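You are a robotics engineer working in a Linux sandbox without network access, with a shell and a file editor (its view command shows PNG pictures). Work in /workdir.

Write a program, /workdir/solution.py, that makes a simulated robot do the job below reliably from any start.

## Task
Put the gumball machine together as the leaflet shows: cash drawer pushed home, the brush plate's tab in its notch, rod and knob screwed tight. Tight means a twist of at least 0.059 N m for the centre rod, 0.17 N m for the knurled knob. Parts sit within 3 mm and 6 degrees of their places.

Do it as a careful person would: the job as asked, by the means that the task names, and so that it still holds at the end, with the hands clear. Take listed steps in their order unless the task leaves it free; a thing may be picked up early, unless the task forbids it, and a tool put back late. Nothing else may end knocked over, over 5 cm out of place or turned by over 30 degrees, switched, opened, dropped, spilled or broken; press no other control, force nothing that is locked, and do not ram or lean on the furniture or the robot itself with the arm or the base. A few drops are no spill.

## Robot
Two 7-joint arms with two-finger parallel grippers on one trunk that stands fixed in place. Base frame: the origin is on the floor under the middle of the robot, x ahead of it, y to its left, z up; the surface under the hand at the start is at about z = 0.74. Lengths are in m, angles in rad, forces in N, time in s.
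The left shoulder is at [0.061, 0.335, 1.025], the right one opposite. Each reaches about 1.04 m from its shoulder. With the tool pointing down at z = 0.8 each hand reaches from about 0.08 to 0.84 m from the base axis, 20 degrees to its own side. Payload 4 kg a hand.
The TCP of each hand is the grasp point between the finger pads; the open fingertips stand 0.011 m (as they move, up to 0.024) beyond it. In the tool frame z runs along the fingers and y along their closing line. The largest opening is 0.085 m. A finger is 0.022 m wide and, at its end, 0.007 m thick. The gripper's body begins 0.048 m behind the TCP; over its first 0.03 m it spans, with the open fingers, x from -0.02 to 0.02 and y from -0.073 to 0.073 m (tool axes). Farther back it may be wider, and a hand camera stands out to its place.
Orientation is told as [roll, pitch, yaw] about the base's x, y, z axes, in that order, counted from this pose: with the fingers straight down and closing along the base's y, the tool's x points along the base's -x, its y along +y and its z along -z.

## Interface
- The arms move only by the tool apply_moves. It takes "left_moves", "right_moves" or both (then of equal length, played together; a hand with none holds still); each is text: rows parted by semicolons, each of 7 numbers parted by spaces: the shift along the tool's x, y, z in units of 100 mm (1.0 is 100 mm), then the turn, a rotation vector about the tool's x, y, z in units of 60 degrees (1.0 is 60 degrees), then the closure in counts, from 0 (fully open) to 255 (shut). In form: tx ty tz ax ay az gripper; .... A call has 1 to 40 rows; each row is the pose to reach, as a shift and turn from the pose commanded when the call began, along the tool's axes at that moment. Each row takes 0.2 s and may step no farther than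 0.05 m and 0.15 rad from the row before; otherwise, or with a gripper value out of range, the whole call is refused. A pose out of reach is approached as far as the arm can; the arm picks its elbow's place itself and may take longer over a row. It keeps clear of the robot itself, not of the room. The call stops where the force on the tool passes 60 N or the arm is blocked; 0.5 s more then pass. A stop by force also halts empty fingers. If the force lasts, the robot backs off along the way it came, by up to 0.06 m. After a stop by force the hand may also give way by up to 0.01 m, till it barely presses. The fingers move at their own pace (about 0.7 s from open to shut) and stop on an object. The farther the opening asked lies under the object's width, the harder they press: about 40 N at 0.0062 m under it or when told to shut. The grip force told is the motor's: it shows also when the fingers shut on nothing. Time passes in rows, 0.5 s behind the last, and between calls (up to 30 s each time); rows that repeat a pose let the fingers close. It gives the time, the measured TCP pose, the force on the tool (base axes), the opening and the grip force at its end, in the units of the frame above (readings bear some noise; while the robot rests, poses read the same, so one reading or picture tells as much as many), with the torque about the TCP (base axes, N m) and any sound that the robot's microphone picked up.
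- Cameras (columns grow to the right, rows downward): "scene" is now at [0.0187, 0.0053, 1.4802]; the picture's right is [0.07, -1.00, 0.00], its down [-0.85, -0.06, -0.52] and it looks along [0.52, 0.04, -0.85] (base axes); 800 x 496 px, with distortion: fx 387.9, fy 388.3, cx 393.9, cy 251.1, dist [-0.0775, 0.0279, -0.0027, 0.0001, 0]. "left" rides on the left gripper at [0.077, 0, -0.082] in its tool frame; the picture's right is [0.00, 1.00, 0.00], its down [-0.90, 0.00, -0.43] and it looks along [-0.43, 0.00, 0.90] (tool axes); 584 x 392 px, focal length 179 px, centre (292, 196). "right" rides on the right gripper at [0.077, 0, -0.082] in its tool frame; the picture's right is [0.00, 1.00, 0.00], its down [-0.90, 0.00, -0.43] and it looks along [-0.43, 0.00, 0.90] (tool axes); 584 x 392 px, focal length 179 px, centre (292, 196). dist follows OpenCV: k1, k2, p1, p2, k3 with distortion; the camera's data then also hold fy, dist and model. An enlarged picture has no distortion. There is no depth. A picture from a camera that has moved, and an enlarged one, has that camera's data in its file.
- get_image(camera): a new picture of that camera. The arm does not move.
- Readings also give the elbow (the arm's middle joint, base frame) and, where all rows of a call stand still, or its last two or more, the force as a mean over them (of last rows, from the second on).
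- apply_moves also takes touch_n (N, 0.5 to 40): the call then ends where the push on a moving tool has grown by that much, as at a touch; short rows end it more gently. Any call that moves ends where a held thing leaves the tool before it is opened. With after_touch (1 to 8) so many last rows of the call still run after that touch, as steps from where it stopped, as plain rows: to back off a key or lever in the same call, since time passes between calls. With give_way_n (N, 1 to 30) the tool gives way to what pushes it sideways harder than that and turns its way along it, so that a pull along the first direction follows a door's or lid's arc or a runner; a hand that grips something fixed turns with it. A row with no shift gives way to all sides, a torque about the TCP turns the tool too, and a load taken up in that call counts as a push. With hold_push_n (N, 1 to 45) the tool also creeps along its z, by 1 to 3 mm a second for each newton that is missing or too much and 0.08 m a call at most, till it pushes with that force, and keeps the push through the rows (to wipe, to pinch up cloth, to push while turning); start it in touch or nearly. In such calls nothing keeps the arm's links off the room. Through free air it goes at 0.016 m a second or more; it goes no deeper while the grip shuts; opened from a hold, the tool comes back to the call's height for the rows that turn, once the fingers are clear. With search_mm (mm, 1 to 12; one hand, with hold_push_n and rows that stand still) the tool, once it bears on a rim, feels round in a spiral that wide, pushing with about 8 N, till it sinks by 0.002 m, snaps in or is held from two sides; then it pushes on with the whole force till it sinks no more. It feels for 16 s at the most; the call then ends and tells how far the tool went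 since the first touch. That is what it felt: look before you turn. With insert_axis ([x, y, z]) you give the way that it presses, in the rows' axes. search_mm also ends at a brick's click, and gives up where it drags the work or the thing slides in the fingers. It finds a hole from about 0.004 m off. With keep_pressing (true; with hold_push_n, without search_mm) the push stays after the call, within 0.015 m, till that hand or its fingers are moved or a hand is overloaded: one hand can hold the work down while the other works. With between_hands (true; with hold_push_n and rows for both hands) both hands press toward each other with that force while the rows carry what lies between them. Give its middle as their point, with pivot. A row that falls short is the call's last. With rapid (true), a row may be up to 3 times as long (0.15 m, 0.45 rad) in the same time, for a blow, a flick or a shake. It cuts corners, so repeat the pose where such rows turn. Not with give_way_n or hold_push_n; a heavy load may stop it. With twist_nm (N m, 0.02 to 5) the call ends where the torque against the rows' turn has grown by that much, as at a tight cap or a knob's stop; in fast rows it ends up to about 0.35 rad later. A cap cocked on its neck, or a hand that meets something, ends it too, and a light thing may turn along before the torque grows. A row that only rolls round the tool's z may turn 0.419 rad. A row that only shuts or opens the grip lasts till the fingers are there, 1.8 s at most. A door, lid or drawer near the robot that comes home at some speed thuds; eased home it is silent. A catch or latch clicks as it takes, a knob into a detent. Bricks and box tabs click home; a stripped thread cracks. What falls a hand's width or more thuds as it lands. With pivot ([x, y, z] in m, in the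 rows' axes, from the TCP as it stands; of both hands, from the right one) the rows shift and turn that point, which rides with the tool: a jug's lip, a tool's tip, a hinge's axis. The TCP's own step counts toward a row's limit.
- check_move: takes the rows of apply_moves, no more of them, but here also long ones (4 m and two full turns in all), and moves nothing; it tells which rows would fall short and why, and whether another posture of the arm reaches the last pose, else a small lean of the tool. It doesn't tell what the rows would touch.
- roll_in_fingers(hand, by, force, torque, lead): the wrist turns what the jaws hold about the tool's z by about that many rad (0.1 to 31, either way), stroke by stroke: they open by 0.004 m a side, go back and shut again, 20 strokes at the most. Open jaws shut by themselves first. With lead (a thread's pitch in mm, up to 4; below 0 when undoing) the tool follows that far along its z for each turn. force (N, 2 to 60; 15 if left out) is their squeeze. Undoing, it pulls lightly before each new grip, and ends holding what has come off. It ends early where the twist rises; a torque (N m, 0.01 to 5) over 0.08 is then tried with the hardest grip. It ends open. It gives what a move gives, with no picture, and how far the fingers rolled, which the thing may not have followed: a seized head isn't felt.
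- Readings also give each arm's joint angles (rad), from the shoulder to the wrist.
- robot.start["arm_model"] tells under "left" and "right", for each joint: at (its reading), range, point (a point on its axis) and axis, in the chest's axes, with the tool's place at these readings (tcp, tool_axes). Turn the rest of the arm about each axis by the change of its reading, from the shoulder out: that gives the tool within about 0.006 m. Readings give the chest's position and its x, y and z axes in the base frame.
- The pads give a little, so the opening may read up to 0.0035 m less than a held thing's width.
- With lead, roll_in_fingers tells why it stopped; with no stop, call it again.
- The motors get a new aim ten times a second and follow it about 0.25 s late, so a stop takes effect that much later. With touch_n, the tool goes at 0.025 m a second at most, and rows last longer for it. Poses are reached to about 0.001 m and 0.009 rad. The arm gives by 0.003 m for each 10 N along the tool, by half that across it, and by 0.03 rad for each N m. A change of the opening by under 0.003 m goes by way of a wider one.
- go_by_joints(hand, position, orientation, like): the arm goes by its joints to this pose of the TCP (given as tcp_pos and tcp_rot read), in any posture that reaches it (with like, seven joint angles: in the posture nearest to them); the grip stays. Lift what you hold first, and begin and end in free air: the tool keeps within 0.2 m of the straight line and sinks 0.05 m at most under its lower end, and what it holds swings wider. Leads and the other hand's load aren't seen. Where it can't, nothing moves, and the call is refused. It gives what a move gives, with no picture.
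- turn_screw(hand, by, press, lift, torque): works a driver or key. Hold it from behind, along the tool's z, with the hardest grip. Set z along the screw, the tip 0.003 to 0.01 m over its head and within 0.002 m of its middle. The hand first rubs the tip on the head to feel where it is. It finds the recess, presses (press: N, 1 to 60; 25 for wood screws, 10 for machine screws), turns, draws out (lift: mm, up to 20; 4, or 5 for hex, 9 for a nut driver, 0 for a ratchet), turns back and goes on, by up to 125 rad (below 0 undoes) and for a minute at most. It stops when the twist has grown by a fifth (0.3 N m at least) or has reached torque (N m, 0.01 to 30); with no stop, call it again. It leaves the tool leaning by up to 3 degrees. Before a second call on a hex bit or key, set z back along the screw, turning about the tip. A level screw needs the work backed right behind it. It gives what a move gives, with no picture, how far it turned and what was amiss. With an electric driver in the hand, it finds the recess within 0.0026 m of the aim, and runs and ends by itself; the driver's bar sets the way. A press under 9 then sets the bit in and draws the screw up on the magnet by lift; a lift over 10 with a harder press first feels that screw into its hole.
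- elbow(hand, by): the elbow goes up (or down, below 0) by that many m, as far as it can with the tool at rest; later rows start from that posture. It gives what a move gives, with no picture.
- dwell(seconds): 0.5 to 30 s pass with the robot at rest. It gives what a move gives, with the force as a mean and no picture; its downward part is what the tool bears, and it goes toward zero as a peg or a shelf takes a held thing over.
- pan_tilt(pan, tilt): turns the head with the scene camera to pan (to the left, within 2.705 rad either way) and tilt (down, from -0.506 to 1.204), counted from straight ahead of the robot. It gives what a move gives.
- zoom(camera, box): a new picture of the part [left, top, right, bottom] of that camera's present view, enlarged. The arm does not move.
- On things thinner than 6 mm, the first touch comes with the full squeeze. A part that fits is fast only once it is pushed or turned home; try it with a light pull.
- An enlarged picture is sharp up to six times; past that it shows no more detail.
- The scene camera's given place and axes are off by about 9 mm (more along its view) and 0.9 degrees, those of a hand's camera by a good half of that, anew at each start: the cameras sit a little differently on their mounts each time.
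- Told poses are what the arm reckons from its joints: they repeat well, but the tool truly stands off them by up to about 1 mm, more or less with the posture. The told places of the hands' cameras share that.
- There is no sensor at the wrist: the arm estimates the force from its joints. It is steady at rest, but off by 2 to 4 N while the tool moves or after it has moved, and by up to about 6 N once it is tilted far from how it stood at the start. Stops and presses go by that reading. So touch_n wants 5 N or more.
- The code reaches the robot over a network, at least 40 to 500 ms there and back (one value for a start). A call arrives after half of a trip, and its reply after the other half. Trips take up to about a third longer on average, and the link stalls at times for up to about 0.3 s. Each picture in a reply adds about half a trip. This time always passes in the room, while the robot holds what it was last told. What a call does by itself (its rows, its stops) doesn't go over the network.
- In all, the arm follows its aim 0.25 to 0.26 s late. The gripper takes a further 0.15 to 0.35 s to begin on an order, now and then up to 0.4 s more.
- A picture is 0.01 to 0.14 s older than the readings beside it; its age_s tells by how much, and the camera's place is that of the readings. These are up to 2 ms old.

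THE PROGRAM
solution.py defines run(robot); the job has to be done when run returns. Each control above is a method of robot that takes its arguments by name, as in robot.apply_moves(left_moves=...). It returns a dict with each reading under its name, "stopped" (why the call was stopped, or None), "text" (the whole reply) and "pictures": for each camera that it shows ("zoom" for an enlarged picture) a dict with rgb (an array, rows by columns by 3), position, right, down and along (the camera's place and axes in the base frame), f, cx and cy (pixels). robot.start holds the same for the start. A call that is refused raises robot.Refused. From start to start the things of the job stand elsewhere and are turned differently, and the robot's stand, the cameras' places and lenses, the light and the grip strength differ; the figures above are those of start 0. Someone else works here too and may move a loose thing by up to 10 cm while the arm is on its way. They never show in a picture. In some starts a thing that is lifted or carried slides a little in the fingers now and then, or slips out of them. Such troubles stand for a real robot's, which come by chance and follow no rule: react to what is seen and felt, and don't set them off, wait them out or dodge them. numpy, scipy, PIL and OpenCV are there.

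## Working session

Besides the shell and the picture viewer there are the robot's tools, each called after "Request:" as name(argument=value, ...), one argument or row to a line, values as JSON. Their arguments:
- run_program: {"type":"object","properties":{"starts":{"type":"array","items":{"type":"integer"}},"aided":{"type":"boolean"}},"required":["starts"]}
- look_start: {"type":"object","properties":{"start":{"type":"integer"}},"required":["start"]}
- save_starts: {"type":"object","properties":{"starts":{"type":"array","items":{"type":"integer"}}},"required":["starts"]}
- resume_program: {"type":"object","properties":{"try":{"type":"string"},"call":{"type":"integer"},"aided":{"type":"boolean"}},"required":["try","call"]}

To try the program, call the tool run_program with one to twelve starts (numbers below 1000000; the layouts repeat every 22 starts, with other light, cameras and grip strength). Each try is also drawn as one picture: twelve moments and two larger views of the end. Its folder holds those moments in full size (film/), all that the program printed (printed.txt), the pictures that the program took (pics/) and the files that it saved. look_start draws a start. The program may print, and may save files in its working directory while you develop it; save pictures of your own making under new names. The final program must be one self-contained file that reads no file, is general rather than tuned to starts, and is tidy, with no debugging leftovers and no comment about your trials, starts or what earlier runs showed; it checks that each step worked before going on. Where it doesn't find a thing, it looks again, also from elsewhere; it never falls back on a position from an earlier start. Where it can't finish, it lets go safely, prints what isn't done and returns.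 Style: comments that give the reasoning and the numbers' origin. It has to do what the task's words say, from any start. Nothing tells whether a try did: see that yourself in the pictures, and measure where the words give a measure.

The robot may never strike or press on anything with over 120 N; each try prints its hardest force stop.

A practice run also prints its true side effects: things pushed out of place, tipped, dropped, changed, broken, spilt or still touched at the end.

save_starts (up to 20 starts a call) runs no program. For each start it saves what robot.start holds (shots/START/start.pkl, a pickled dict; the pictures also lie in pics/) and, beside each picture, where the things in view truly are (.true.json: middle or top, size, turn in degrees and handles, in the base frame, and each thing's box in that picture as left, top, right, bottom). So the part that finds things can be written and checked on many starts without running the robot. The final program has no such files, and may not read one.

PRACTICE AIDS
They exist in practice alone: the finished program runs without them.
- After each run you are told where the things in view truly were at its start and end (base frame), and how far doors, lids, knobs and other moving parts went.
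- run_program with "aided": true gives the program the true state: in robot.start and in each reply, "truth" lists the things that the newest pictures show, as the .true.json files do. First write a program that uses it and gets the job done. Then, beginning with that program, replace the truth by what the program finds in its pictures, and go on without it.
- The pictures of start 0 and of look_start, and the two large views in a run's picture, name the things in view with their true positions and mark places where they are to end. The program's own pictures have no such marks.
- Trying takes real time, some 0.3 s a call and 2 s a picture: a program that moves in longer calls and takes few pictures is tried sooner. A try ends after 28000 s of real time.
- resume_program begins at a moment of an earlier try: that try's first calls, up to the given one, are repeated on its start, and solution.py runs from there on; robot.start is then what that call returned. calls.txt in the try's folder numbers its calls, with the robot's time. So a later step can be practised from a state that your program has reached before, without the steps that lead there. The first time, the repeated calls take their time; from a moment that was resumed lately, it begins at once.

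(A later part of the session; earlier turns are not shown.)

```bash
cd /workdir; ls; ls src dev runs; wc -l src/*; cat src/s1_base.py src/s2_shapes.py
```

```text
dev
pics
runs
shots
solution.py
src
start0
dev:
e1.py
e10.py
e11.py
e12.py
e2.py
e3.py
e4.py
e5.py
e6.py
e7.py
e8.py
e9.py
g1.py
g2.py
g3.py
g4.py
g5.py
kin.py
lay.py
lib0.py
lib1.py
lib2.py
maps.pkl
meas.py
models.py
mos.py
t1.py
t2.py
t3.py
vt.py

runs:
002_start0
003_start0
004_start4
005_start4
006_start9
007_start0
007_start1
007_start10
007_start11
007_start2
007_start3
007_start4
007_start5
007_start6
007_start7
007_start8
007_start9
008_start9
009_start9
010_start9
011_start9
012_start9
013_start9
014_start9
015_start9
016_start9
017_start9
018_start9

src:
s1_base.py
s2_shapes.py
s3_view.py
s4_find.py
s5_arm.py
s6_plan.py
   92 src/s1_base.py
  155 src/s2_shapes.py
  192 src/s3_view.py
  108 src/s4_find.py
  194 src/s5_arm.py
  330 src/s6_plan.py
 1071 total
"""Puts the gumball machine together.

The leaflet's order is drawer, wheel, brush plate, rod, globe, top ring, lid, knob.

Seeing:   every part is a small model of its edges. The scene camera finds the parts roughly.
          The hand cameras, whose mounts are first measured on a part, fit the edges to a few
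          tenths of a millimetre: on the table, in the fingers and on the machine.
Planning: for each part a hand, a grip and a way are chosen that are in reach and clear of the
          other things. Where there is none, the part is first set down at a better place. The
          body is slid nearer if a hand could not work over it.
Mounting: parts go on by touch. Depth and a picture have to agree that a part is home before
          the next one is fetched.

Lengths are in m and angles in rad, but for the part models, which are in mm.
"""
from collections import namedtuple
from functools import cached_property
from itertools import product

import cv2
import numpy as np
from scipy.optimize import least_squares
from scipy.spatial.transform import Rotation

TABLE = 0.740       # height of the table top
MM = 0.001
UP = np.array([0.0, 0.0, 1.0])
norm = np.linalg.norm


class Setback(Exception):
    """A step has failed, and may be tried again after a new look. lost: a part whose place is no
    longer known."""

    def __init__(self, text, lost=None):
        super().__init__(text)
        self.lost = lost


class GiveUp(Exception):
    """The job cannot go on."""


def wrap(angle, period=2 * np.pi):
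    return (angle + period / 2) % period - period / 2


def unit(angle):
    """The level direction at this angle (or directions, at these angles)."""
    return np.stack([np.cos(angle), np.sin(angle), np.zeros_like(angle)], axis=-1)


def spin(rotvec):
    return cv2.Rodrigues(np.asarray(rotvec, float))[0]


def frame(origin, axes):
    result = np.eye(4)
    result[:3, :3], result[:3, 3] = axes, origin
    return result


def upright(xy, yaw=0.0, z=TABLE):
    """The frame of a part that stands level. Its origin is the middle of its foot."""
    return frame([xy[0], xy[1], z], spin(UP * yaw))


def moved(pose, change):
    """The frame, shifted by change[:3] and turned about its origin by change[3:] (base axes)."""
    return frame(pose[:3, 3] + change[:3], spin(change[3:]) @ pose[:3, :3])


def put(pose, points):
    return points @ pose[:3, :3].T + pose[:3, 3]


def yaw_of(pose):
    return np.arctan2(pose[1, 0] - pose[0, 1], pose[0, 0] + pose[1, 1])


def lean_of(pose):
    return np.arccos(np.clip(pose[2, 2], -1, 1))


def apart(a, b):
    """The level distance between two frames."""
    return norm(a[:2, 3] - b[:2, 3])


def corners(x0, x1, y0, y1, z0, z1):
    return np.array(list(product((x0, x1), (y0, y1), (z0, z1))), float)


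# ---------------------------------------------------------------- the parts

def arc(radius, z, first=0, last=360, at=(0, 0)):
    """Points (every 3 mm) and directions of a level circle or a piece of one."""
    count = max(int(np.radians(last - first) * radius / 3), (last - first) // 30, 2)
    angles = np.radians(first + (last - first) * (np.arange(count) + 0.5) / count)
    return np.c_[radius * unit(angles) + [*at, z], unit(angles + np.pi / 2)]


def line(*stops):
    """Points and directions of straight edges from stop to stop."""
    pieces = []
    for a, b in zip(np.array(stops, float), np.array(stops[1:], float)):
        count = max(2, int(norm(b - a) / 3))
        along = (np.arange(count)[:, None] + 1) / (count + 1)
        pieces.append(np.c_[a + (b - a) * along, np.tile((b - a) / norm(b - a), (count, 1))])
    return np.vstack(pieces)


def oblong(x0, x1, y0, y1, z):
    return line((x0, y0, z), (x1, y0, z), (x1, y1, z), (x0, y1, z), (x0, y0, z))


def hexagon(radius, z):
    return line(*(radius * unit(np.radians(30 + 60 * np.arange(7.0))) + z * UP))


class Shape:
    """What a camera can see of a part, in the part's own frame.

    edges:  arcs and lines.
    walls:  (radius, bottom, top) of round walls, whose outline depends on the viewpoint.
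    ball:   (radius, middle's height, bottom, top) of a round belly, likewise.
    tubes:  (inner radius, outer radius, bottom, top), and
    blocks: (x0, x1, y0, y1, bottom, top): the solids that hide edges behind them.
    period: the turn after which it looks the same; 0 for any turn.
    twins:  in how many turns it looks nearly the same, and about which x.
    colour: its class in View.colours, and patch: (radius, height) of a disc that shows it.
    """

    def __init__(self, edges, walls=(), ball=None, tubes=(), blocks=(), period=0.0,
                 twins=(1, 0), colour=None, patch=None):
        self.fixed, self.walls, self.ball = np.vstack(edges), walls, ball
        self.tubes, self.blocks, self.period = tubes, blocks, period
        self.twins, self.colour, self.patch = twins, colour, patch
        circle = unit(np.arange(16) * np.pi / 8)
        self.solids = [corners(*block) * MM for block in blocks]
        self.solids += [np.r_[r * circle + low * UP, r * circle + high * UP] * MM
                        for _, r, low, high in tubes]
        if ball:
            radius, middle, low, high = ball
            self.solids.append(np.vstack([np.sqrt(radius ** 2 - (z - middle) ** 2) * circle + z * UP
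                                          for z in np.linspace(low, high, 7)]) * MM)
            self.solids += [(r * circle + top * UP) * MM for r, _, top in walls]
        self.hull = np.vstack(self.solids)
        self.height = self.hull[:, 2].max()
        self.radius = norm(self.hull[:, :2], axis=1).max()
        # For planning, upright columns: middle x and y, half length and width, rounding, top.
        columns = [((x0 + x1) / 2, (y0 + y1) / 2, (x1 - x0) / 2, (y1 - y0) / 2, 0, top)
                   for x0, x1, y0, y1, _, top in blocks]
        columns += [(0, 0, 0, 0, r, top) for *_, r, _, top in (*tubes, *walls)]
        if ball:
            columns += [(0, 0, 0, 0, ball[0] * np.cos(a), ball[1] + ball[0] * np.sin(a + 0.35))
                        for a in (0, 0.35, 0.7)]
        self.columns = np.array(columns) * MM

    def edges(self, pose, camera):
        """The points and directions (own frame, m) of the edges that the camera's place sees."""
        eye = (camera - pose[:3, 3]) @ pose[:3, :3] / MM
        found = [self.fixed]
        for radius, low, high in self.walls:
            if norm(eye[:2]) > radius:
                for side in (-1, 1):
                    foot = radius * unit(np.arctan2(eye[1], eye[0])
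                                         + side * np.arccos(radius / norm(eye[:2])))
                    found.append(line(foot + low * UP, foot + high * UP))
        if self.ball:
            radius, middle, low, high = self.ball
            sight = eye - middle * UP
            share = radius / norm(sight)
            axes = np.linalg.svd(sight[None])[2][[1, 2, 0]]
            ring = arc(radius * np.sqrt(1 - share ** 2), 0)
            ring = np.c_[ring[:, :3] @ axes + sight * share ** 2 + middle * UP, ring[:, 3:] @ axes]
            found.append(ring[(ring[:, 2] > low) & (ring[:, 2] < high)])
        found = np.vstack(found)
        rays = eye - found[:, :3]
        rays /= norm(rays, axis=1, keepdims=True)
        x, y, z = (found[:, None, :3] + rays[:, None] * np.geomspace(1.5, 130, 40)[:, None]).T
        r = np.hypot(x, y)
        skin = 0.4      # so that an edge isn't hidden by the solid that it belongs to
        hidden = np.zeros(x.shape, bool)
        for inner, outer, low, high in self.tubes:
            hidden |= ((r > inner + skin * (inner > 0)) & (r < outer - skin)
                       & (z > low) & (z < high - skin))
        for x0, x1, y0, y1, low, high in self.blocks:
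            hidden |= ((x > x0 + skin) & (x < x1 - skin) & (y > y0 + skin) & (y < y1 - skin)
                       & (z > low) & (z < high - skin))
        found = found[~hidden.any(axis=0)]
        return found[:, :3] * MM, found[:, 3:]


# All sizes are measured in hand-camera pictures. Chrome sides mirror the table, so chrome parts
# are known mainly by their top edges.
# The body's x points out of the drawer's slot, its -y to the notch and the coin handle.
BODY = dict(
    edges=[arc(48, 100.7), arc(42.6, 98.9),                                 # chrome rim
           oblong(-49.5, 49.5, -49.5, 49.5, 77.3), oblong(-57.2, 57.2, -57.2, 57.2, 11),
           line((-28.7, -52.8, 34), (28.7, -52.8, 34), (28.7, -52.8, 75.7),
                (-28.7, -52.8, 75.7), (-28.7, -52.8, 34)),                  # coin plate
           oblong(-18.6, 18.6, -69.5, -62, 57.5)],                          # coin handle
    tubes=[(37.3, 48, 77, 94), (42.7, 48, 94, 100)],
    blocks=[(-57.5, 57.5, -57.5, 57.5, 0, 11), (-49.5, 49.5, -49.5, 49.5, 0, 77),
            (-18.6, 18.6, -69.5, -62, 47, 57)],
    period=2 * np.pi, twins=(4, 0), colour='red', patch=(55, 45))
SHAPES = dict(
    body=Shape(**{**BODY, 'edges': BODY['edges'] + [
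        arc(37.3, 93.7, -80, 260),                                          # ledge, with the notch
        line((49.5, -26.5, 13), (49.5, -26.5, 36), (49.5, 26.5, 36), (49.5, 26.5, 13))]}),
    # The drawer's x points to its handle.
    drawer=Shape([line((25.8, -24.7, 21.6), (-50, -24.7, 21.6)), line((25.8, 24.7, 21.6), (-50, 24.7, 21.6)),
                  line((-52, -22.7, 20), (-52, 22.7, 20)),
                  line((25.8, -22.1, 21.6), (-48, -22.1, 21.6), (-48, 22.1, 21.6), (25.8, 22.1, 21.6)),
                  line((25.8, -24.7, 0), (-52, -24.7, 0), (-52, 24.7, 0), (25.8, 24.7, 0)),
                  oblong(25.8, 28.3, -27.8, 27.8, 24.9),
                  line((28.3, -27.8, 24.9), (28.3, -27.8, 0), (28.3, 27.8, 0), (28.3, 27.8, 24.9)),
                  line((28.3, -6, 20.4), (51, -6, 20.4), (51, 6, 20.4), (28.3, 6, 20.4))],
                 blocks=[(-52, 25.8, -24.7, 24.7, 0, 21), (25.8, 28.3, -27.8, 27.8, 0, 24.9),
                         (28.3, 52, -6, 6, 4, 20)],
                 period=2 * np.pi, twins=(2, -12), colour='black', patch=(27, 12)),
    wheel=Shape([arc(36.55, 11), arc(36.55, 0), arc(12, 25.5), arc(7.4, 25.5)],
                tubes=[(0, 36.5, 0, 11), (7.4, 12, 11, 25.5)], colour='white', patch=(35, 11)),
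    # The plate's -y points to its tab.
    plate=Shape([arc(36.4, 3, -80, 260), arc(32.2, 3, -18, 198), arc(16.5, 14.1), arc(12.4, 14.1),
                 line((-5.3, -36, 3), (-5.3, -42, 3), (5.3, -42, 3), (5.3, -36, 3)),
                 line((17, -6.1, 3), (30, -10.8, 3)), line((-17, -6.1, 3), (-30, -10.8, 3))],
                tubes=[(32.3, 36.4, 0, 3), (12.4, 16.5, 0, 14)],
                period=2 * np.pi, colour='pale', patch=(35, 3)),
    rod=Shape([arc(2, 135), hexagon(6.85, 106), hexagon(6.85, 0),
               *(line(6.85 * unit(a), 6.85 * unit(a) + 106 * UP) for a in np.radians(30 + 60 * np.arange(6)))],
              walls=[(3, 107, 134)], tubes=[(0, 6.2, 0, 106), (0, 3, 106, 135)], period=np.pi / 3),
    block=Shape([oblong(-35, 35, -30, 30, 11.7), oblong(-35, 35, -30, 30, 0)],
                blocks=[(-35, 35, -30, 30, 0, 11.7)], period=np.pi, colour='wood', patch=(32, 12)),
    globe=Shape([arc(26.1, 109.4), arc(25.4, 112.5)], walls=[(26.1, 100, 113)], ball=(57.7, 47.8, 8, 98),
                colour='glass', patch=(52, 48)),
    ring=Shape([arc(29.8, 13), arc(29.8, 0), arc(21.9, 13), arc(12, 13), arc(8.1, 13)],
               walls=[(29.8, 0, 13)], tubes=[(22, 29.8, 0, 13)], colour='black', patch=(29, 10)),
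    lid=Shape([arc(33.9, 5.9), arc(33.9, 0), arc(11, 26), arc(3.6, 26)],
              tubes=[(0, 34, 0, 6), (0, 29, 6, 11), (0, 21, 11, 15), (0, 11, 15, 26)],
              colour='red', patch=(33, 8)),
    knob=Shape([arc(12.25, 14), arc(10.5, 17.1), arc(12.25, 1)], walls=[(12.25, 0, 14)],
               tubes=[(0, 12.3, 0, 14), (0, 10.5, 14, 17.1)], colour='pale', patch=(11, 16)))
FILLED_BODY = Shape(**BODY)     # without the edges that mounted parts cover
PEG = 0.012                     # the rod stands this high on its block
```

```bash
cd /workdir; cat src/s3_view.py src/s4_find.py
```

```text
# ---------------------------------------------------------------- pictures

def ramp(value, low, high):
    return np.clip((value - low) / (high - low), 0, 1)


def camera_of(picture):
    return frame(picture['position'], np.array([picture['right'], picture['down'], picture['along']]).T)


def zoom_box(picture, camera, points):
    """The part of a camera's whole picture that shows these points, at most six times enlarged."""
    size = np.array(picture['rgb'].shape[1::-1])
    local = put(np.linalg.inv(camera), points)
    pixels = local[:, :2] / np.maximum(local[:, 2:], 0.02) * picture['f'] + [picture['cx'], picture['cy']]
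    low, high = np.clip([pixels.min(axis=0), pixels.max(axis=0)], 0, size)
    extent = size * np.clip(((high - low) / size).max(), 1 / 6, 1)
    corner = np.clip((low + high - extent) / 2, 0, size - extent)
    return [int(value) for value in (*corner, *(corner + extent))]


class View:
    """A picture without distortion. mount corrects the told frame of its camera: a shift and a
    turn, both in the camera's axes."""

    def __init__(self, picture, told, mount):
        self.told = told
        self.focal = picture['f']
        self.centre = np.array([picture['cx'], picture['cy']]) - 0.5
        self.size = np.array(picture['rgb'].shape[1::-1])
        # Logarithms make contrasts independent of the light. Hue counts double: glass and
        # chrome differ from the green table by little else.
        red, green, blue = np.log(picture['rgb'].astype(np.float32) + 16).transpose(2, 0, 1)
        self.channels = np.dstack([(red + green + blue) / 3, 2 * (red - green), blue - green])
        self.hidden = np.zeros(picture['rgb'].shape[:2], np.uint8)
        self.fields = {}
        self.remount(mount)

    def remount(self, mount):
        camera = self.told @ frame(mount[:3], spin(mount[3:]))
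        self.eye, self.axes = camera[:3, 3], camera[:3, :3]

    def pixels(self, points):
        local = (points - self.eye) @ self.axes
        return local[..., :2] / np.maximum(local[..., 2:], 0.005) * self.focal + self.centre

    def scale(self, pose):
        """Pixels for each metre, at this place."""
        return self.focal / max((pose[:3, 3] - self.eye) @ self.axes[:, 2], 0.05)

    def inside(self, pixels):
        return ((pixels > 2) & (pixels < self.size - 3)).all(axis=-1)

    def sample(self, image, pixels):
        """The image's values at these pixels; 0 outside it."""
        u, v = np.moveaxis(np.rint(np.clip(pixels, 0, self.size - 1)).astype(int), -1, 0)
        return image[v, u] * self.inside(pixels)

    def outline(self, pose, solids, margin=2):
        """A mask of what these convex solids cover."""
        mask = np.zeros_like(self.hidden)
        for solid in solids:
            hull = cv2.convexHull(np.clip(self.pixels(put(pose, solid)), -2e4, 2e4).astype(np.int32))
            cv2.fillConvexPoly(mask, hull, 1)
        return cv2.dilate(mask, np.ones((2 * margin + 1,) * 2, np.uint8))

    @cached_property
    def colours(self):
        """How much each pixel belongs to each class of colour, from 0 to 1. All is taken against
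        the table's own colour, which takes out the light and the camera's cast."""
        smooth = cv2.GaussianBlur(self.channels, (0, 0), 1.2)
        greenness = -smooth[..., 1] / 2 - smooth[..., 2]
        table = np.median(smooth[greenness > 0.7 * np.percentile(greenness, 97)], axis=0)
        light, red, blue = (smooth - table).transpose(2, 0, 1)
        red = red / 2
        other = ramp(np.hypot(red, blue), 0.06, 0.14)
        pale = other * ramp(-red, -0.75, -0.6) * ramp(blue, -0.1, 0.0)
        return dict(other=other, pale=pale, glass=ramp(red + blue, 0.03, 0.12),
                    red=ramp(red, 0.8, 1.0),
                    wood=ramp(red, 0.4, 0.5) * ramp(-blue, 0.0, 0.1) * ramp(-red, -1.1, -0.9),
                    black=pale * ramp(-light, 0.3, 0.6),
                    white=pale * ramp(light, 0.05, 0.25))

    def field(self, blur):
        """The edges at this scale, as complex numbers: the size tells how clear an edge is (0 to
        1), the phase is twice its normal's angle, so it doesn't matter which side is lighter."""
        blur = 2 ** (round(2 * np.log2(max(blur, 1))) / 2)
        if blur not in self.fields:
            smooth = cv2.GaussianBlur(self.channels, (0, 0), blur)
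            gx, gy = (cv2.Sobel(smooth, -1, i, 1 - i, scale=blur / 8) for i in (1, 0))
            xx, yy, xy = (gx * gx).sum(axis=2), (gy * gy).sum(axis=2), (gx * gy).sum(axis=2)
            peak = cv2.dilate(xx + yy, np.ones((2 * int(blur) + 1,) * 2, np.uint8))
            grain = 3 * np.median((xx + yy)[::4, ::4]) + 0.012 ** 2
            self.fields[blur] = (xx - yy + 2j * xy) / (peak + grain)
        return self.fields[blur]

    def project(self, shape, pose):
        """The shape's visible edge points (own frame), their pixels and the edges' normals."""
        points, directions = shape.edges(pose, self.eye)
        pixels = self.pixels(put(pose, points))
        along = self.pixels(put(pose, points + 1e-4 * directions)) - pixels
        normals = along[:, ::-1] * [1, -1] / (norm(along, axis=1, keepdims=True) + 1e-9)
        return points, pixels, normals

    def search(self, shape, poses, shifts, step):
        """The best of these frames with any of these shifts, which lie a step apart."""
        field = self.field(0.7 * step * self.scale(poses[0]))
        best = (-np.inf, poses[0])
        for pose in poses:
            points, _, normals = self.project(shape, pose)
            pixels = self.pixels(put(pose, points) + shifts[:, None])
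            clear = (self.sample(field, pixels) * (normals @ [1, -1j]) ** 2).real
            score = ((clear - 0.2) * self.sample(1 - self.hidden, pixels)).sum(axis=1)
            if score.max() > best[0]:
                best = (score.max(), moved(pose, np.r_[shifts[score.argmax()], 0, 0, 0]))
        return best[1]

    def clearness(self, shape, pose):
        """For each edge point of the shape: how clear its edge is, and whether it is in sight."""
        _, pixels, normals = self.project(shape, pose)
        shown = self.sample(1 - self.hidden, pixels)
        field = self.field(0.5 * MM * self.scale(pose))
        return (self.sample(field, pixels) * (normals @ [1, -1j]) ** 2).real * shown, shown

    def match(self, shape, pose):
        """How clearly the picture shows the shape's edges there, and what share of them it could
        show; both from 0 to 1."""
        clear, shown = self.clearness(shape, pose)
        return clear.sum() / max(shown.sum(), 12), shown.mean()

    def evidence(self, shape, pose):
        """An edge that shows speaks for the frame, one that should and doesn't against it."""
        clear, shown = self.clearness(shape, pose)
        return (clear - 0.25 * shown).sum()

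    def snap(self, shape, pose, reach):
        """For the shape's edge points, the clearest edges within reach: points, pixels, normals."""
        points, pixels, normals = self.project(shape, pose)
        keep = self.sample(1 - self.hidden, pixels) > 0
        points, pixels, normals = points[keep], pixels[keep], normals[keep]
        if not len(points):
            return points, pixels, normals
        reach = max(reach * self.scale(pose), 1.5)
        across = np.arange(-np.ceil(reach) - 1.5, np.ceil(reach) + 1.6, 0.5)
        profile = 0
        for along in (-3, -1.5, 0, 1.5, 3):
            grid = ((pixels + along * normals[:, ::-1] * [1, -1])[:, None]
                    + across[:, None] * normals[:, None]).astype(np.float32)
            profile = profile + cv2.remap(self.channels, grid[..., 0], grid[..., 1], cv2.INTER_LINEAR,
                                          borderMode=cv2.BORDER_REPLICATE) / 5
        slope = norm(profile[:, 4:] + profile[:, 3:-1] - profile[:, 1:-3] - profile[:, :-4], axis=2)
        across = across[2:-2]
        left, middle, right = slope[:, :-2], slope[:, 1:-1], slope[:, 2:]
        peaks = np.sqrt(middle) * ((middle >= left) & (middle > right) & (middle > 0.03))
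        peaks *= np.exp(-(across[1:-1] / reach) ** 2)
        pick = np.arange(len(points)), peaks.argmax(axis=1)
        bend = np.minimum(left[pick] - 2 * middle[pick] + right[pick], -1e-6)
        offset = across[1:-1][pick[1]] + 0.25 * (left[pick] - right[pick]) / bend
        keep = peaks[pick] > 0
        return points[keep], (pixels + offset[:, None] * normals)[keep], normals[keep]

    def misses(self, pose, snapped):
        """By how many mm the shape's edges miss the snapped ones."""
        points, pixels, normals = snapped
        miss = ((self.pixels(put(pose, points)) - pixels) * normals).sum(axis=1)
        return miss / (self.scale(pose) * MM)

    def fit(self, shape, pose, freedom, reaches=(2.5, 1.5, 0.8, 0.6)):
        """The frame that lays the shape's edges on the picture's. freedom: the directions, as rows
        of shift and turn, in which it may change."""
        # Unknowns of like size: 1 is a mm, or a turn that moves the part's rim by about that.
        freedom = np.asarray(freedom, float) * [MM, MM, MM, 0.02, 0.02, 0.02]
        for reach in reaches:
            snapped = self.snap(shape, pose, reach * MM)
            if len(snapped[0]) < 8:
                break
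            change = solve(lambda x: self.misses(moved(pose, x @ freedom), snapped),
                           len(freedom), reach / 3)
            pose = moved(pose, change @ freedom)
        return pose


def solve(misses, count, tolerance):
    """Least squares from zero, with little weight on misses far over the tolerance. A weak pull
    toward zero keeps unknowns at rest that the picture doesn't tell."""
    return least_squares(lambda x: np.r_[misses(x), 0.03 * x], np.zeros(count), loss='cauchy',
                         f_scale=tolerance, xtol=1e-4, ftol=1e-5, max_nfev=30).x


SLIDE, TURN, LIFT, LEAN = np.eye(6)[[0, 1]], np.eye(6)[[5]], np.eye(6)[[2]], np.eye(6)[[3, 4]]


# ---------------------------------------------------------------- finding things

CELL = 0.004
CELLS = np.stack(np.meshgrid(np.arange(0.1, 1.3, CELL), np.arange(-0.9, 0.9, CELL), [TABLE],
                             indexing='ij'), axis=-1)[:, :, 0]


def lookup(chart, points):
    """The values that a chart over CELLS has under these points."""
    index = np.rint((points[..., :2] - CELLS[0, 0, :2]) / CELL).astype(int)
    index = np.clip(index, 0, np.array(chart.shape) - 1)
    return chart[index[..., 0], index[..., 1]]


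def disc(radius):
    size = 2 * round(radius / CELL) + 1
    return cv2.getStructuringElement(cv2.MORPH_ELLIPSE, (size, size))


def depth_in(mask):
    """How far each cell lies inside the mask; below 0 outside."""
    inner, outer = (cv2.distanceTransform(m.astype(np.uint8), cv2.DIST_L2, 5) for m in (mask, ~mask))
    return (inner - outer) * CELL


class Table:
    """Charts of the table, from a picture of the scene camera.

    top:  how far a cell lies inside the free table top.
    room: how far it is from anything tall. Whatever ends the view of the green top (leaflet,
          cartons, wall) counts as tall, and so does all that is behind it.
    backdrop: the top with its notches closed, for a part not yet found may have cut those.
    """

    def __init__(self, view, parts):
        pixels = view.pixels(CELLS)
        green = view.sample(view.colours['other'] < 0.5, pixels).astype(np.uint8)
        count, labels = cv2.connectedComponents(cv2.morphologyEx(green, cv2.MORPH_OPEN, disc(0.008)))
        if count < 2:
            raise GiveUp('the table is not in sight')
        green = labels == 1 + np.bincount(labels[labels > 0] - 1).argmax()
        hull = cv2.fillConvexPoly(np.zeros(green.shape, np.uint8),
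                                  cv2.convexHull(cv2.findNonZero(green.astype(np.uint8))), 1) > 0
        offset = (CELLS - view.eye)[..., :2]
        distance = norm(offset, axis=2)
        ray = np.rint((np.arctan2(offset[..., 1], offset[..., 0]) + np.pi) / 0.012).astype(int)
        far = np.full(ray.max() + 1, distance[green].min() + 0.1)
        np.maximum.at(far, ray[green], distance[green])
        # Where a part ends the view, the table goes on as far as on both sides of it.
        covered = sum((view.outline(pose, SHAPES[name].solids, 6) for name, pose in parts.items()),
                      view.hidden) > 0
        cut = view.sample(covered, pixels) & (abs(distance - far[ray]) < 0.01)
        clear = np.setdiff1d(np.arange(len(far)), ray[cut])
        for i in np.unique(ray[cut]):
            after = np.searchsorted(clear, i)
            far[i] = max(far[i], far[clear[max(after - 1, 0):after + 1]].min())
        low = distance <= far[ray]
        for name, pose in parts.items():
            low |= norm((CELLS - pose[:3, 3])[..., :2], axis=2) < SHAPES[name].radius
        self.top, self.room = depth_in(hull & low), depth_in(low)
        self.backdrop = cv2.morphologyEx((self.top > 0.006).astype(np.uint8), cv2.MORPH_CLOSE, disc(0.1))


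def steps(span, step):
    return np.arange(-round(span / step), round(span / step) + 1) * step


def settle_on(view, shape, pose, span, turn=0.1, lift=0.0):
    """The frame of a standing part that is known to within span, turn and lift."""
    for step in sorted({max(span / 6, 1.5 * MM), 1.5 * MM}, reverse=True):
        turns = steps(min(shape.period / 2, turn), step / shape.radius)
        shifts = np.array(list(product(steps(span, step), steps(span, step), steps(lift, 0.004))))
        pose = view.search(shape, [moved(pose, np.r_[0, 0, 0, UP * t]) for t in turns], shifts, step)
        span, turn = 1.4 * step, 1.4 * step / shape.radius
    return view.fit(shape, pose, np.r_[SLIDE, TURN[:shape.period > 0], LIFT[:lift > 0]])


def best_twin(views, shape, pose):
    """Of the turns that look nearly alike, the one for which the pictures show the most edges."""
    count, middle = shape.twins
    about = frame([middle * MM, 0, 0], np.eye(3))
    twins = [pose @ about @ frame([0, 0, 0], spin(UP * 2 * np.pi * i / count)) @ np.linalg.inv(about)
             for i in range(count)]
    return max(twins, key=lambda twin: sum(view.evidence(shape, twin) for view in views))


def candidates(view, name, table):
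    """Frames where the picture may show this part standing, with their matches, the best first.
    Patches of the part's colour and size are proposed, and the edges decide."""
    shape = SHAPES[name]
    radius, height = np.array(shape.patch) * MM
    raised = CELLS + height * UP
    behind = view.eye + (raised - view.eye) * (view.eye[2] - TABLE) / (view.eye[2] - TABLE - height)
    colour = view.sample(view.colours[shape.colour] * (1 - view.hidden), view.pixels(raised))
    colour = (colour * lookup(table.backdrop, behind)).astype(np.float32)
    inner, outer = (cv2.filter2D(colour, -1, disc(r) / disc(r).sum()) for r in (radius, 1.6 * radius))
    score = cv2.GaussianBlur(inner - 0.6 * outer, (0, 0), 1)
    peaks = np.argwhere((score == cv2.dilate(score, disc(0.7 * radius)))
                        & (score > max(0.3 * score.max(), 0.05)))
    found = []
    for i, j in sorted(peaks, key=lambda at: -score[at[0], at[1]])[:3 if shape.period else 7]:
        pose = settle_on(view, shape, upright(CELLS[i, j]), max(0.5 * shape.radius, 0.01), np.inf)
        if shape.twins[0] > 1:
            pose = settle_on(view, shape, best_twin([view], shape, pose), 0.005)
        found.append((view.match(shape, pose)[0], pose))
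    return sorted(found, key=lambda entry: -entry[0])
```

```bash
cd /workdir; cat src/s5_arm.py
```

```text
# ---------------------------------------------------------------- the arms
# A hand's pose is (x, y, z, heading, tilt, cant). With no tilt and cant the fingers point down,
# and the heading is the way from the TCP to the hand's camera. A tilt swings the fingers toward
# the camera's side, a cant sideways. Changing the heading alone keeps a held part level.

UPPER_ARM, FOREARM, HAND = 0.4208, 0.3143, 0.3095   # from the arm's model
STRETCH = 0.718                                     # shoulder to wrist; the straight arm has 0.735


def tool_frame(pose):
    c, s = np.cos(pose[3]), np.sin(pose[3])
    return frame(pose[:3], np.array([[c, s, 0], [s, -c, 0], [0, 0, -1]]) @ spin([pose[5], pose[4], 0]))


def pose_of(tool, heading):
    """The pose of this tool frame, with its heading within half a turn of the given one."""
    heading += wrap(np.arctan2(tool[1, 0] + tool[0, 1], tool[0, 0] - tool[1, 1]) - heading)
    level = tool_frame([0, 0, 0, heading, 0, 0])
    cant, tilt, _ = Rotation.from_matrix(level[:3, :3].T @ tool[:3, :3]).as_rotvec()
    return np.r_[tool[:3, 3], heading, tilt, cant]


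def shifted(pose, shift):
    return np.r_[pose[:3] + shift, pose[3:]]


def backed(pose, distance):
    """The pose, drawn back along the fingers."""
    return shifted(pose, -distance * tool_frame(pose)[:3, 2])


def between(a, b, step, turn):
    """Even steps from pose a to pose b, without a."""
    count = max(1, int(np.ceil(max(norm((b - a)[:3]) / step, norm((b - a)[3:]) / turn))))
    return [a + (b - a) * (i + 1) / count for i in range(count)]


def fingertip(opening):
    """How far the fingertips stand beyond the TCP. They swing on links 57 mm long."""
    return np.sqrt(0.05715 ** 2 - (opening / 2 - 0.0055) ** 2) - 0.0324


def finger_solids(opening):
    """What of the hand its camera sees: pads, fingers, links and palm, in the tool's frame."""
    half, tip = opening / 2 / MM, fingertip(opening) / MM
    right = [corners(-12, 12, half - 0.3, half + 8, tip - 38, tip + 0.5),
             corners(-14, 14, half + 5, half + 19, tip - 60, tip - 17),
             np.r_[corners(-20, 20, half - 1, half + 32, tip - 44, tip - 42), corners(-20, 20, 5, 75, -62, -58)]]
    return [solid * MM for solid in (*right, *(solid * [1, -1, 1] for solid in right),
                                     corners(-38, 38, -40, 40, -85, -48))]


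def hand_lumps(opening):
    """The hand as lumps (x, y, z, level radius, half height) in the tool's frame."""
    half, tip = opening / 2 / MM, fingertip(opening) / MM
    right = [(6, half + 4, tip - 6, 7), (-6, half + 4, tip - 6, 7), (0, half + 8, tip - 28, 13),
             (0, half + 14, tip - 55, 20), (0, 53, -58, 21), (0, 22, -68, 21), (52, 22, -150, 26)]
    middle = [(0, 0, -116, 39), (0, 0, -170, 48), (0, 0, -240, 50),     # palm and wrist
              (90, 0, -94, 20), (62, 0, -95, 16), (-38, 0, -98, 18)]    # camera, bracket, plug
    lumps = np.array(right + [(x, -y, z, r) for x, y, z, r in right] + middle) * MM
    return lumps[:, [0, 1, 2, 3, 3]]


class Arm:
    """One arm, its hand and the hand's camera."""

    def __init__(self, robot, side):
        self.robot, self.side = robot, side
        self.sign = 1 if side == 'left' else -1
        self.shoulder = np.array([0.061, 0.335 * self.sign, 1.025])
        # High, and out of the scene camera's view and the other arm's way.
        self.parking = np.array([0.62, 0.35 * self.sign, 1.14, 0, 0.6, 0])
        self.read(robot.start)
        self.pose = self.real       # as commanded
        self.closure = 0
        self.whole_picture = robot.start['pictures'][side]
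        self.camera = np.linalg.inv(self.tool) @ camera_of(self.whole_picture)
        self.mount = np.zeros(6)
        self.load = None            # the name of the part in the fingers,
        self.held = None            # its frame in the tool's,
        self.origin = None          # and where it was picked up

    def read(self, reply):
        turn = Rotation.from_euler('xyz', reply[self.side + '_tcp_rot']).as_matrix()
        self.tool = frame(reply[self.side + '_tcp_pos'], turn @ np.diag([-1.0, 1, -1]))
        self.opening = reply[self.side + '_opening']
        # The last joint is mid-range when the camera is on the far side, so it tells the winding.
        self.real = pose_of(self.tool, self.azimuth(self.tool[:3, 3])
                            - self.sign * reply[self.side + '_joint angles'][6])

    def azimuth(self, point):
        return np.arctan2(point[1] - self.shoulder[1], point[0] - self.shoulder[0])

    def pose_for(self, part, held):
        """The pose that brings a part, held so, to this frame."""
        return pose_of(part @ np.linalg.inv(held), self.azimuth(part[:3, 3]))

    def wrist(self, pose):
        """The wrist as seen from the shoulder, and the least and greatest level distance that it
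        can have at its height. Nearer in, the upper arm would stand upright and flip over."""
        wrist = backed(pose, HAND)[:3] - self.shoulder
        least = UPPER_ARM * np.sin(0.2) + np.sqrt(max(
            FOREARM ** 2 - (UPPER_ARM * np.cos(0.2) - wrist[2]) ** 2, 0.2 ** 2))
        return wrist, least, np.sqrt(max(STRETCH ** 2 - wrist[2] ** 2, least ** 2))

    def reaches(self, pose):
        """Whether the arm takes this pose with some way left in every joint."""
        wrist, least, most = self.wrist(pose)
        azimuth = np.arctan2(wrist[1], wrist[0])
        if not least - MM <= norm(wrist[:2]) <= most + MM or abs(pose[3] - azimuth) > 2.55:
            return False
        slope = np.arctan2(wrist[2], norm(wrist[:2])) - np.arccos(
            (FOREARM ** 2 + wrist @ wrist - UPPER_ARM ** 2) / (2 * FOREARM * norm(wrist)))
        forearm = np.cos(slope) * unit(azimuth) + np.sin(slope) * UP
        return 0.3 < np.arccos(np.clip(forearm @ tool_frame(pose)[:3, 2], -1, 1)) < 1.95

    def in_reach(self, pose):
        """The pose, shifted toward the shoulder or away from it as far as the reach demands."""
        wrist, least, most = self.wrist(pose)
        distance = norm(wrist[:2])
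        return shifted(pose, wrist * [1, 1, 0] * (np.clip(distance, least, most) / distance - 1))

    def play(self, poses, **options):
        """One row for each pose. Returns why the arm stopped short, or None."""
        while poses:
            # A call has 40 rows at most, and its turns stay under half a turn to be unambiguous.
            count = next((i for i, pose in enumerate(poses[:40]) if abs(pose[3] - self.pose[3]) > 2.8), 40)
            batch, poses = poses[:count], poses[count:]
            back = np.linalg.inv(tool_frame(self.pose))
            rows = []
            for pose in batch:
                change = back @ tool_frame(pose)
                row = np.r_[change[:3, 3] * 10, Rotation.from_matrix(change[:3, :3]).as_rotvec() * 3 / np.pi]
                rows.append(' '.join(f'{value:.5f}' for value in row) + f' {self.closure}')
            reply = self.robot.apply_moves(**{self.side + '_moves': ';'.join(rows)}, **options)
            self.read(reply)
            off = self.real - batch[-1]
            stopped = reply['stopped']
            if 'hold_push_n' not in options and (norm(off[:3]) > 0.008 or norm(off[3:]) > 0.08):
                stopped = stopped or 'the arm fell short'
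            # After a stop or a push, the commanded pose has followed the hand.
            self.pose = self.real if stopped or 'hold_push_n' in options else batch[-1]
            if self.load and self.opening < GRIPS[self.load].width - 0.005:
                name, self.load = self.load, None
                raise Setback(f'the {name} has slipped out of the fingers', name)
            if stopped:
                return stopped
        return None

    def move(self, *goals, speed=0.15, touch=None):
        """Goes straight from goal to goal. With touch (N), returns whether it met something."""
        poses = [self.pose]
        for goal in goals:
            poses += between(poses[-1], goal, speed * 0.2, 0.13)
        stopped = self.play(poses[1:], **({'touch_n': touch} if touch else {}))
        if stopped and not touch:
            raise Setback(f'the {self.side} arm was stopped: {stopped}')
        return bool(stopped)

    def press(self, poses, force, **options):
        """Plays these poses while it pushes straight down."""
        down = [round(float(value), 4) for value in -self.tool[2, :3]]
        self.play(poses, hold_push_n=force, insert_axis=down, **options)

    def set_fingers(self, opening):
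        """A count of closure is 0.335 mm."""
        self.closure = int(np.clip(round((0.0853 - opening) / 0.000335), 0, 255))
        self.play([self.pose])

    def release(self, opening):
        self.load = None
        self.set_fingers(opening)

    def roll(self, angle, torque):
        """Screws with the fingers. Returns how far they turned, and whether the twist was reached."""
        self.load = None
        reply = self.robot.roll_in_fingers(hand=self.side, by=angle, force=15, torque=torque,
                                           lead=float(np.copysign(PITCH / MM, angle)))
        self.read(reply)
        self.pose = self.real
        self.closure = int(np.clip(round((0.0853 - self.opening) / 0.000335), 0, 255))
        return reply['fingers rolled'], 'twist' in (reply['stopped'] or '')

    def view(self, points):
        """An enlarged picture of these points. The camera's frame is taken from the hand's at
        rest, so that what is measured in it goes with the poses that the hand is sent to."""
        self.read(self.robot.dwell(seconds=0.5))
        told = self.tool @ self.camera
        box = zoom_box(self.whole_picture, told @ frame(self.mount[:3], spin(self.mount[3:])), points)
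        view = View(self.robot.zoom(camera=self.side, box=box)['pictures']['zoom'], told, self.mount)
        view.hidden |= view.outline(self.tool, finger_solids(self.opening))
        return view
```

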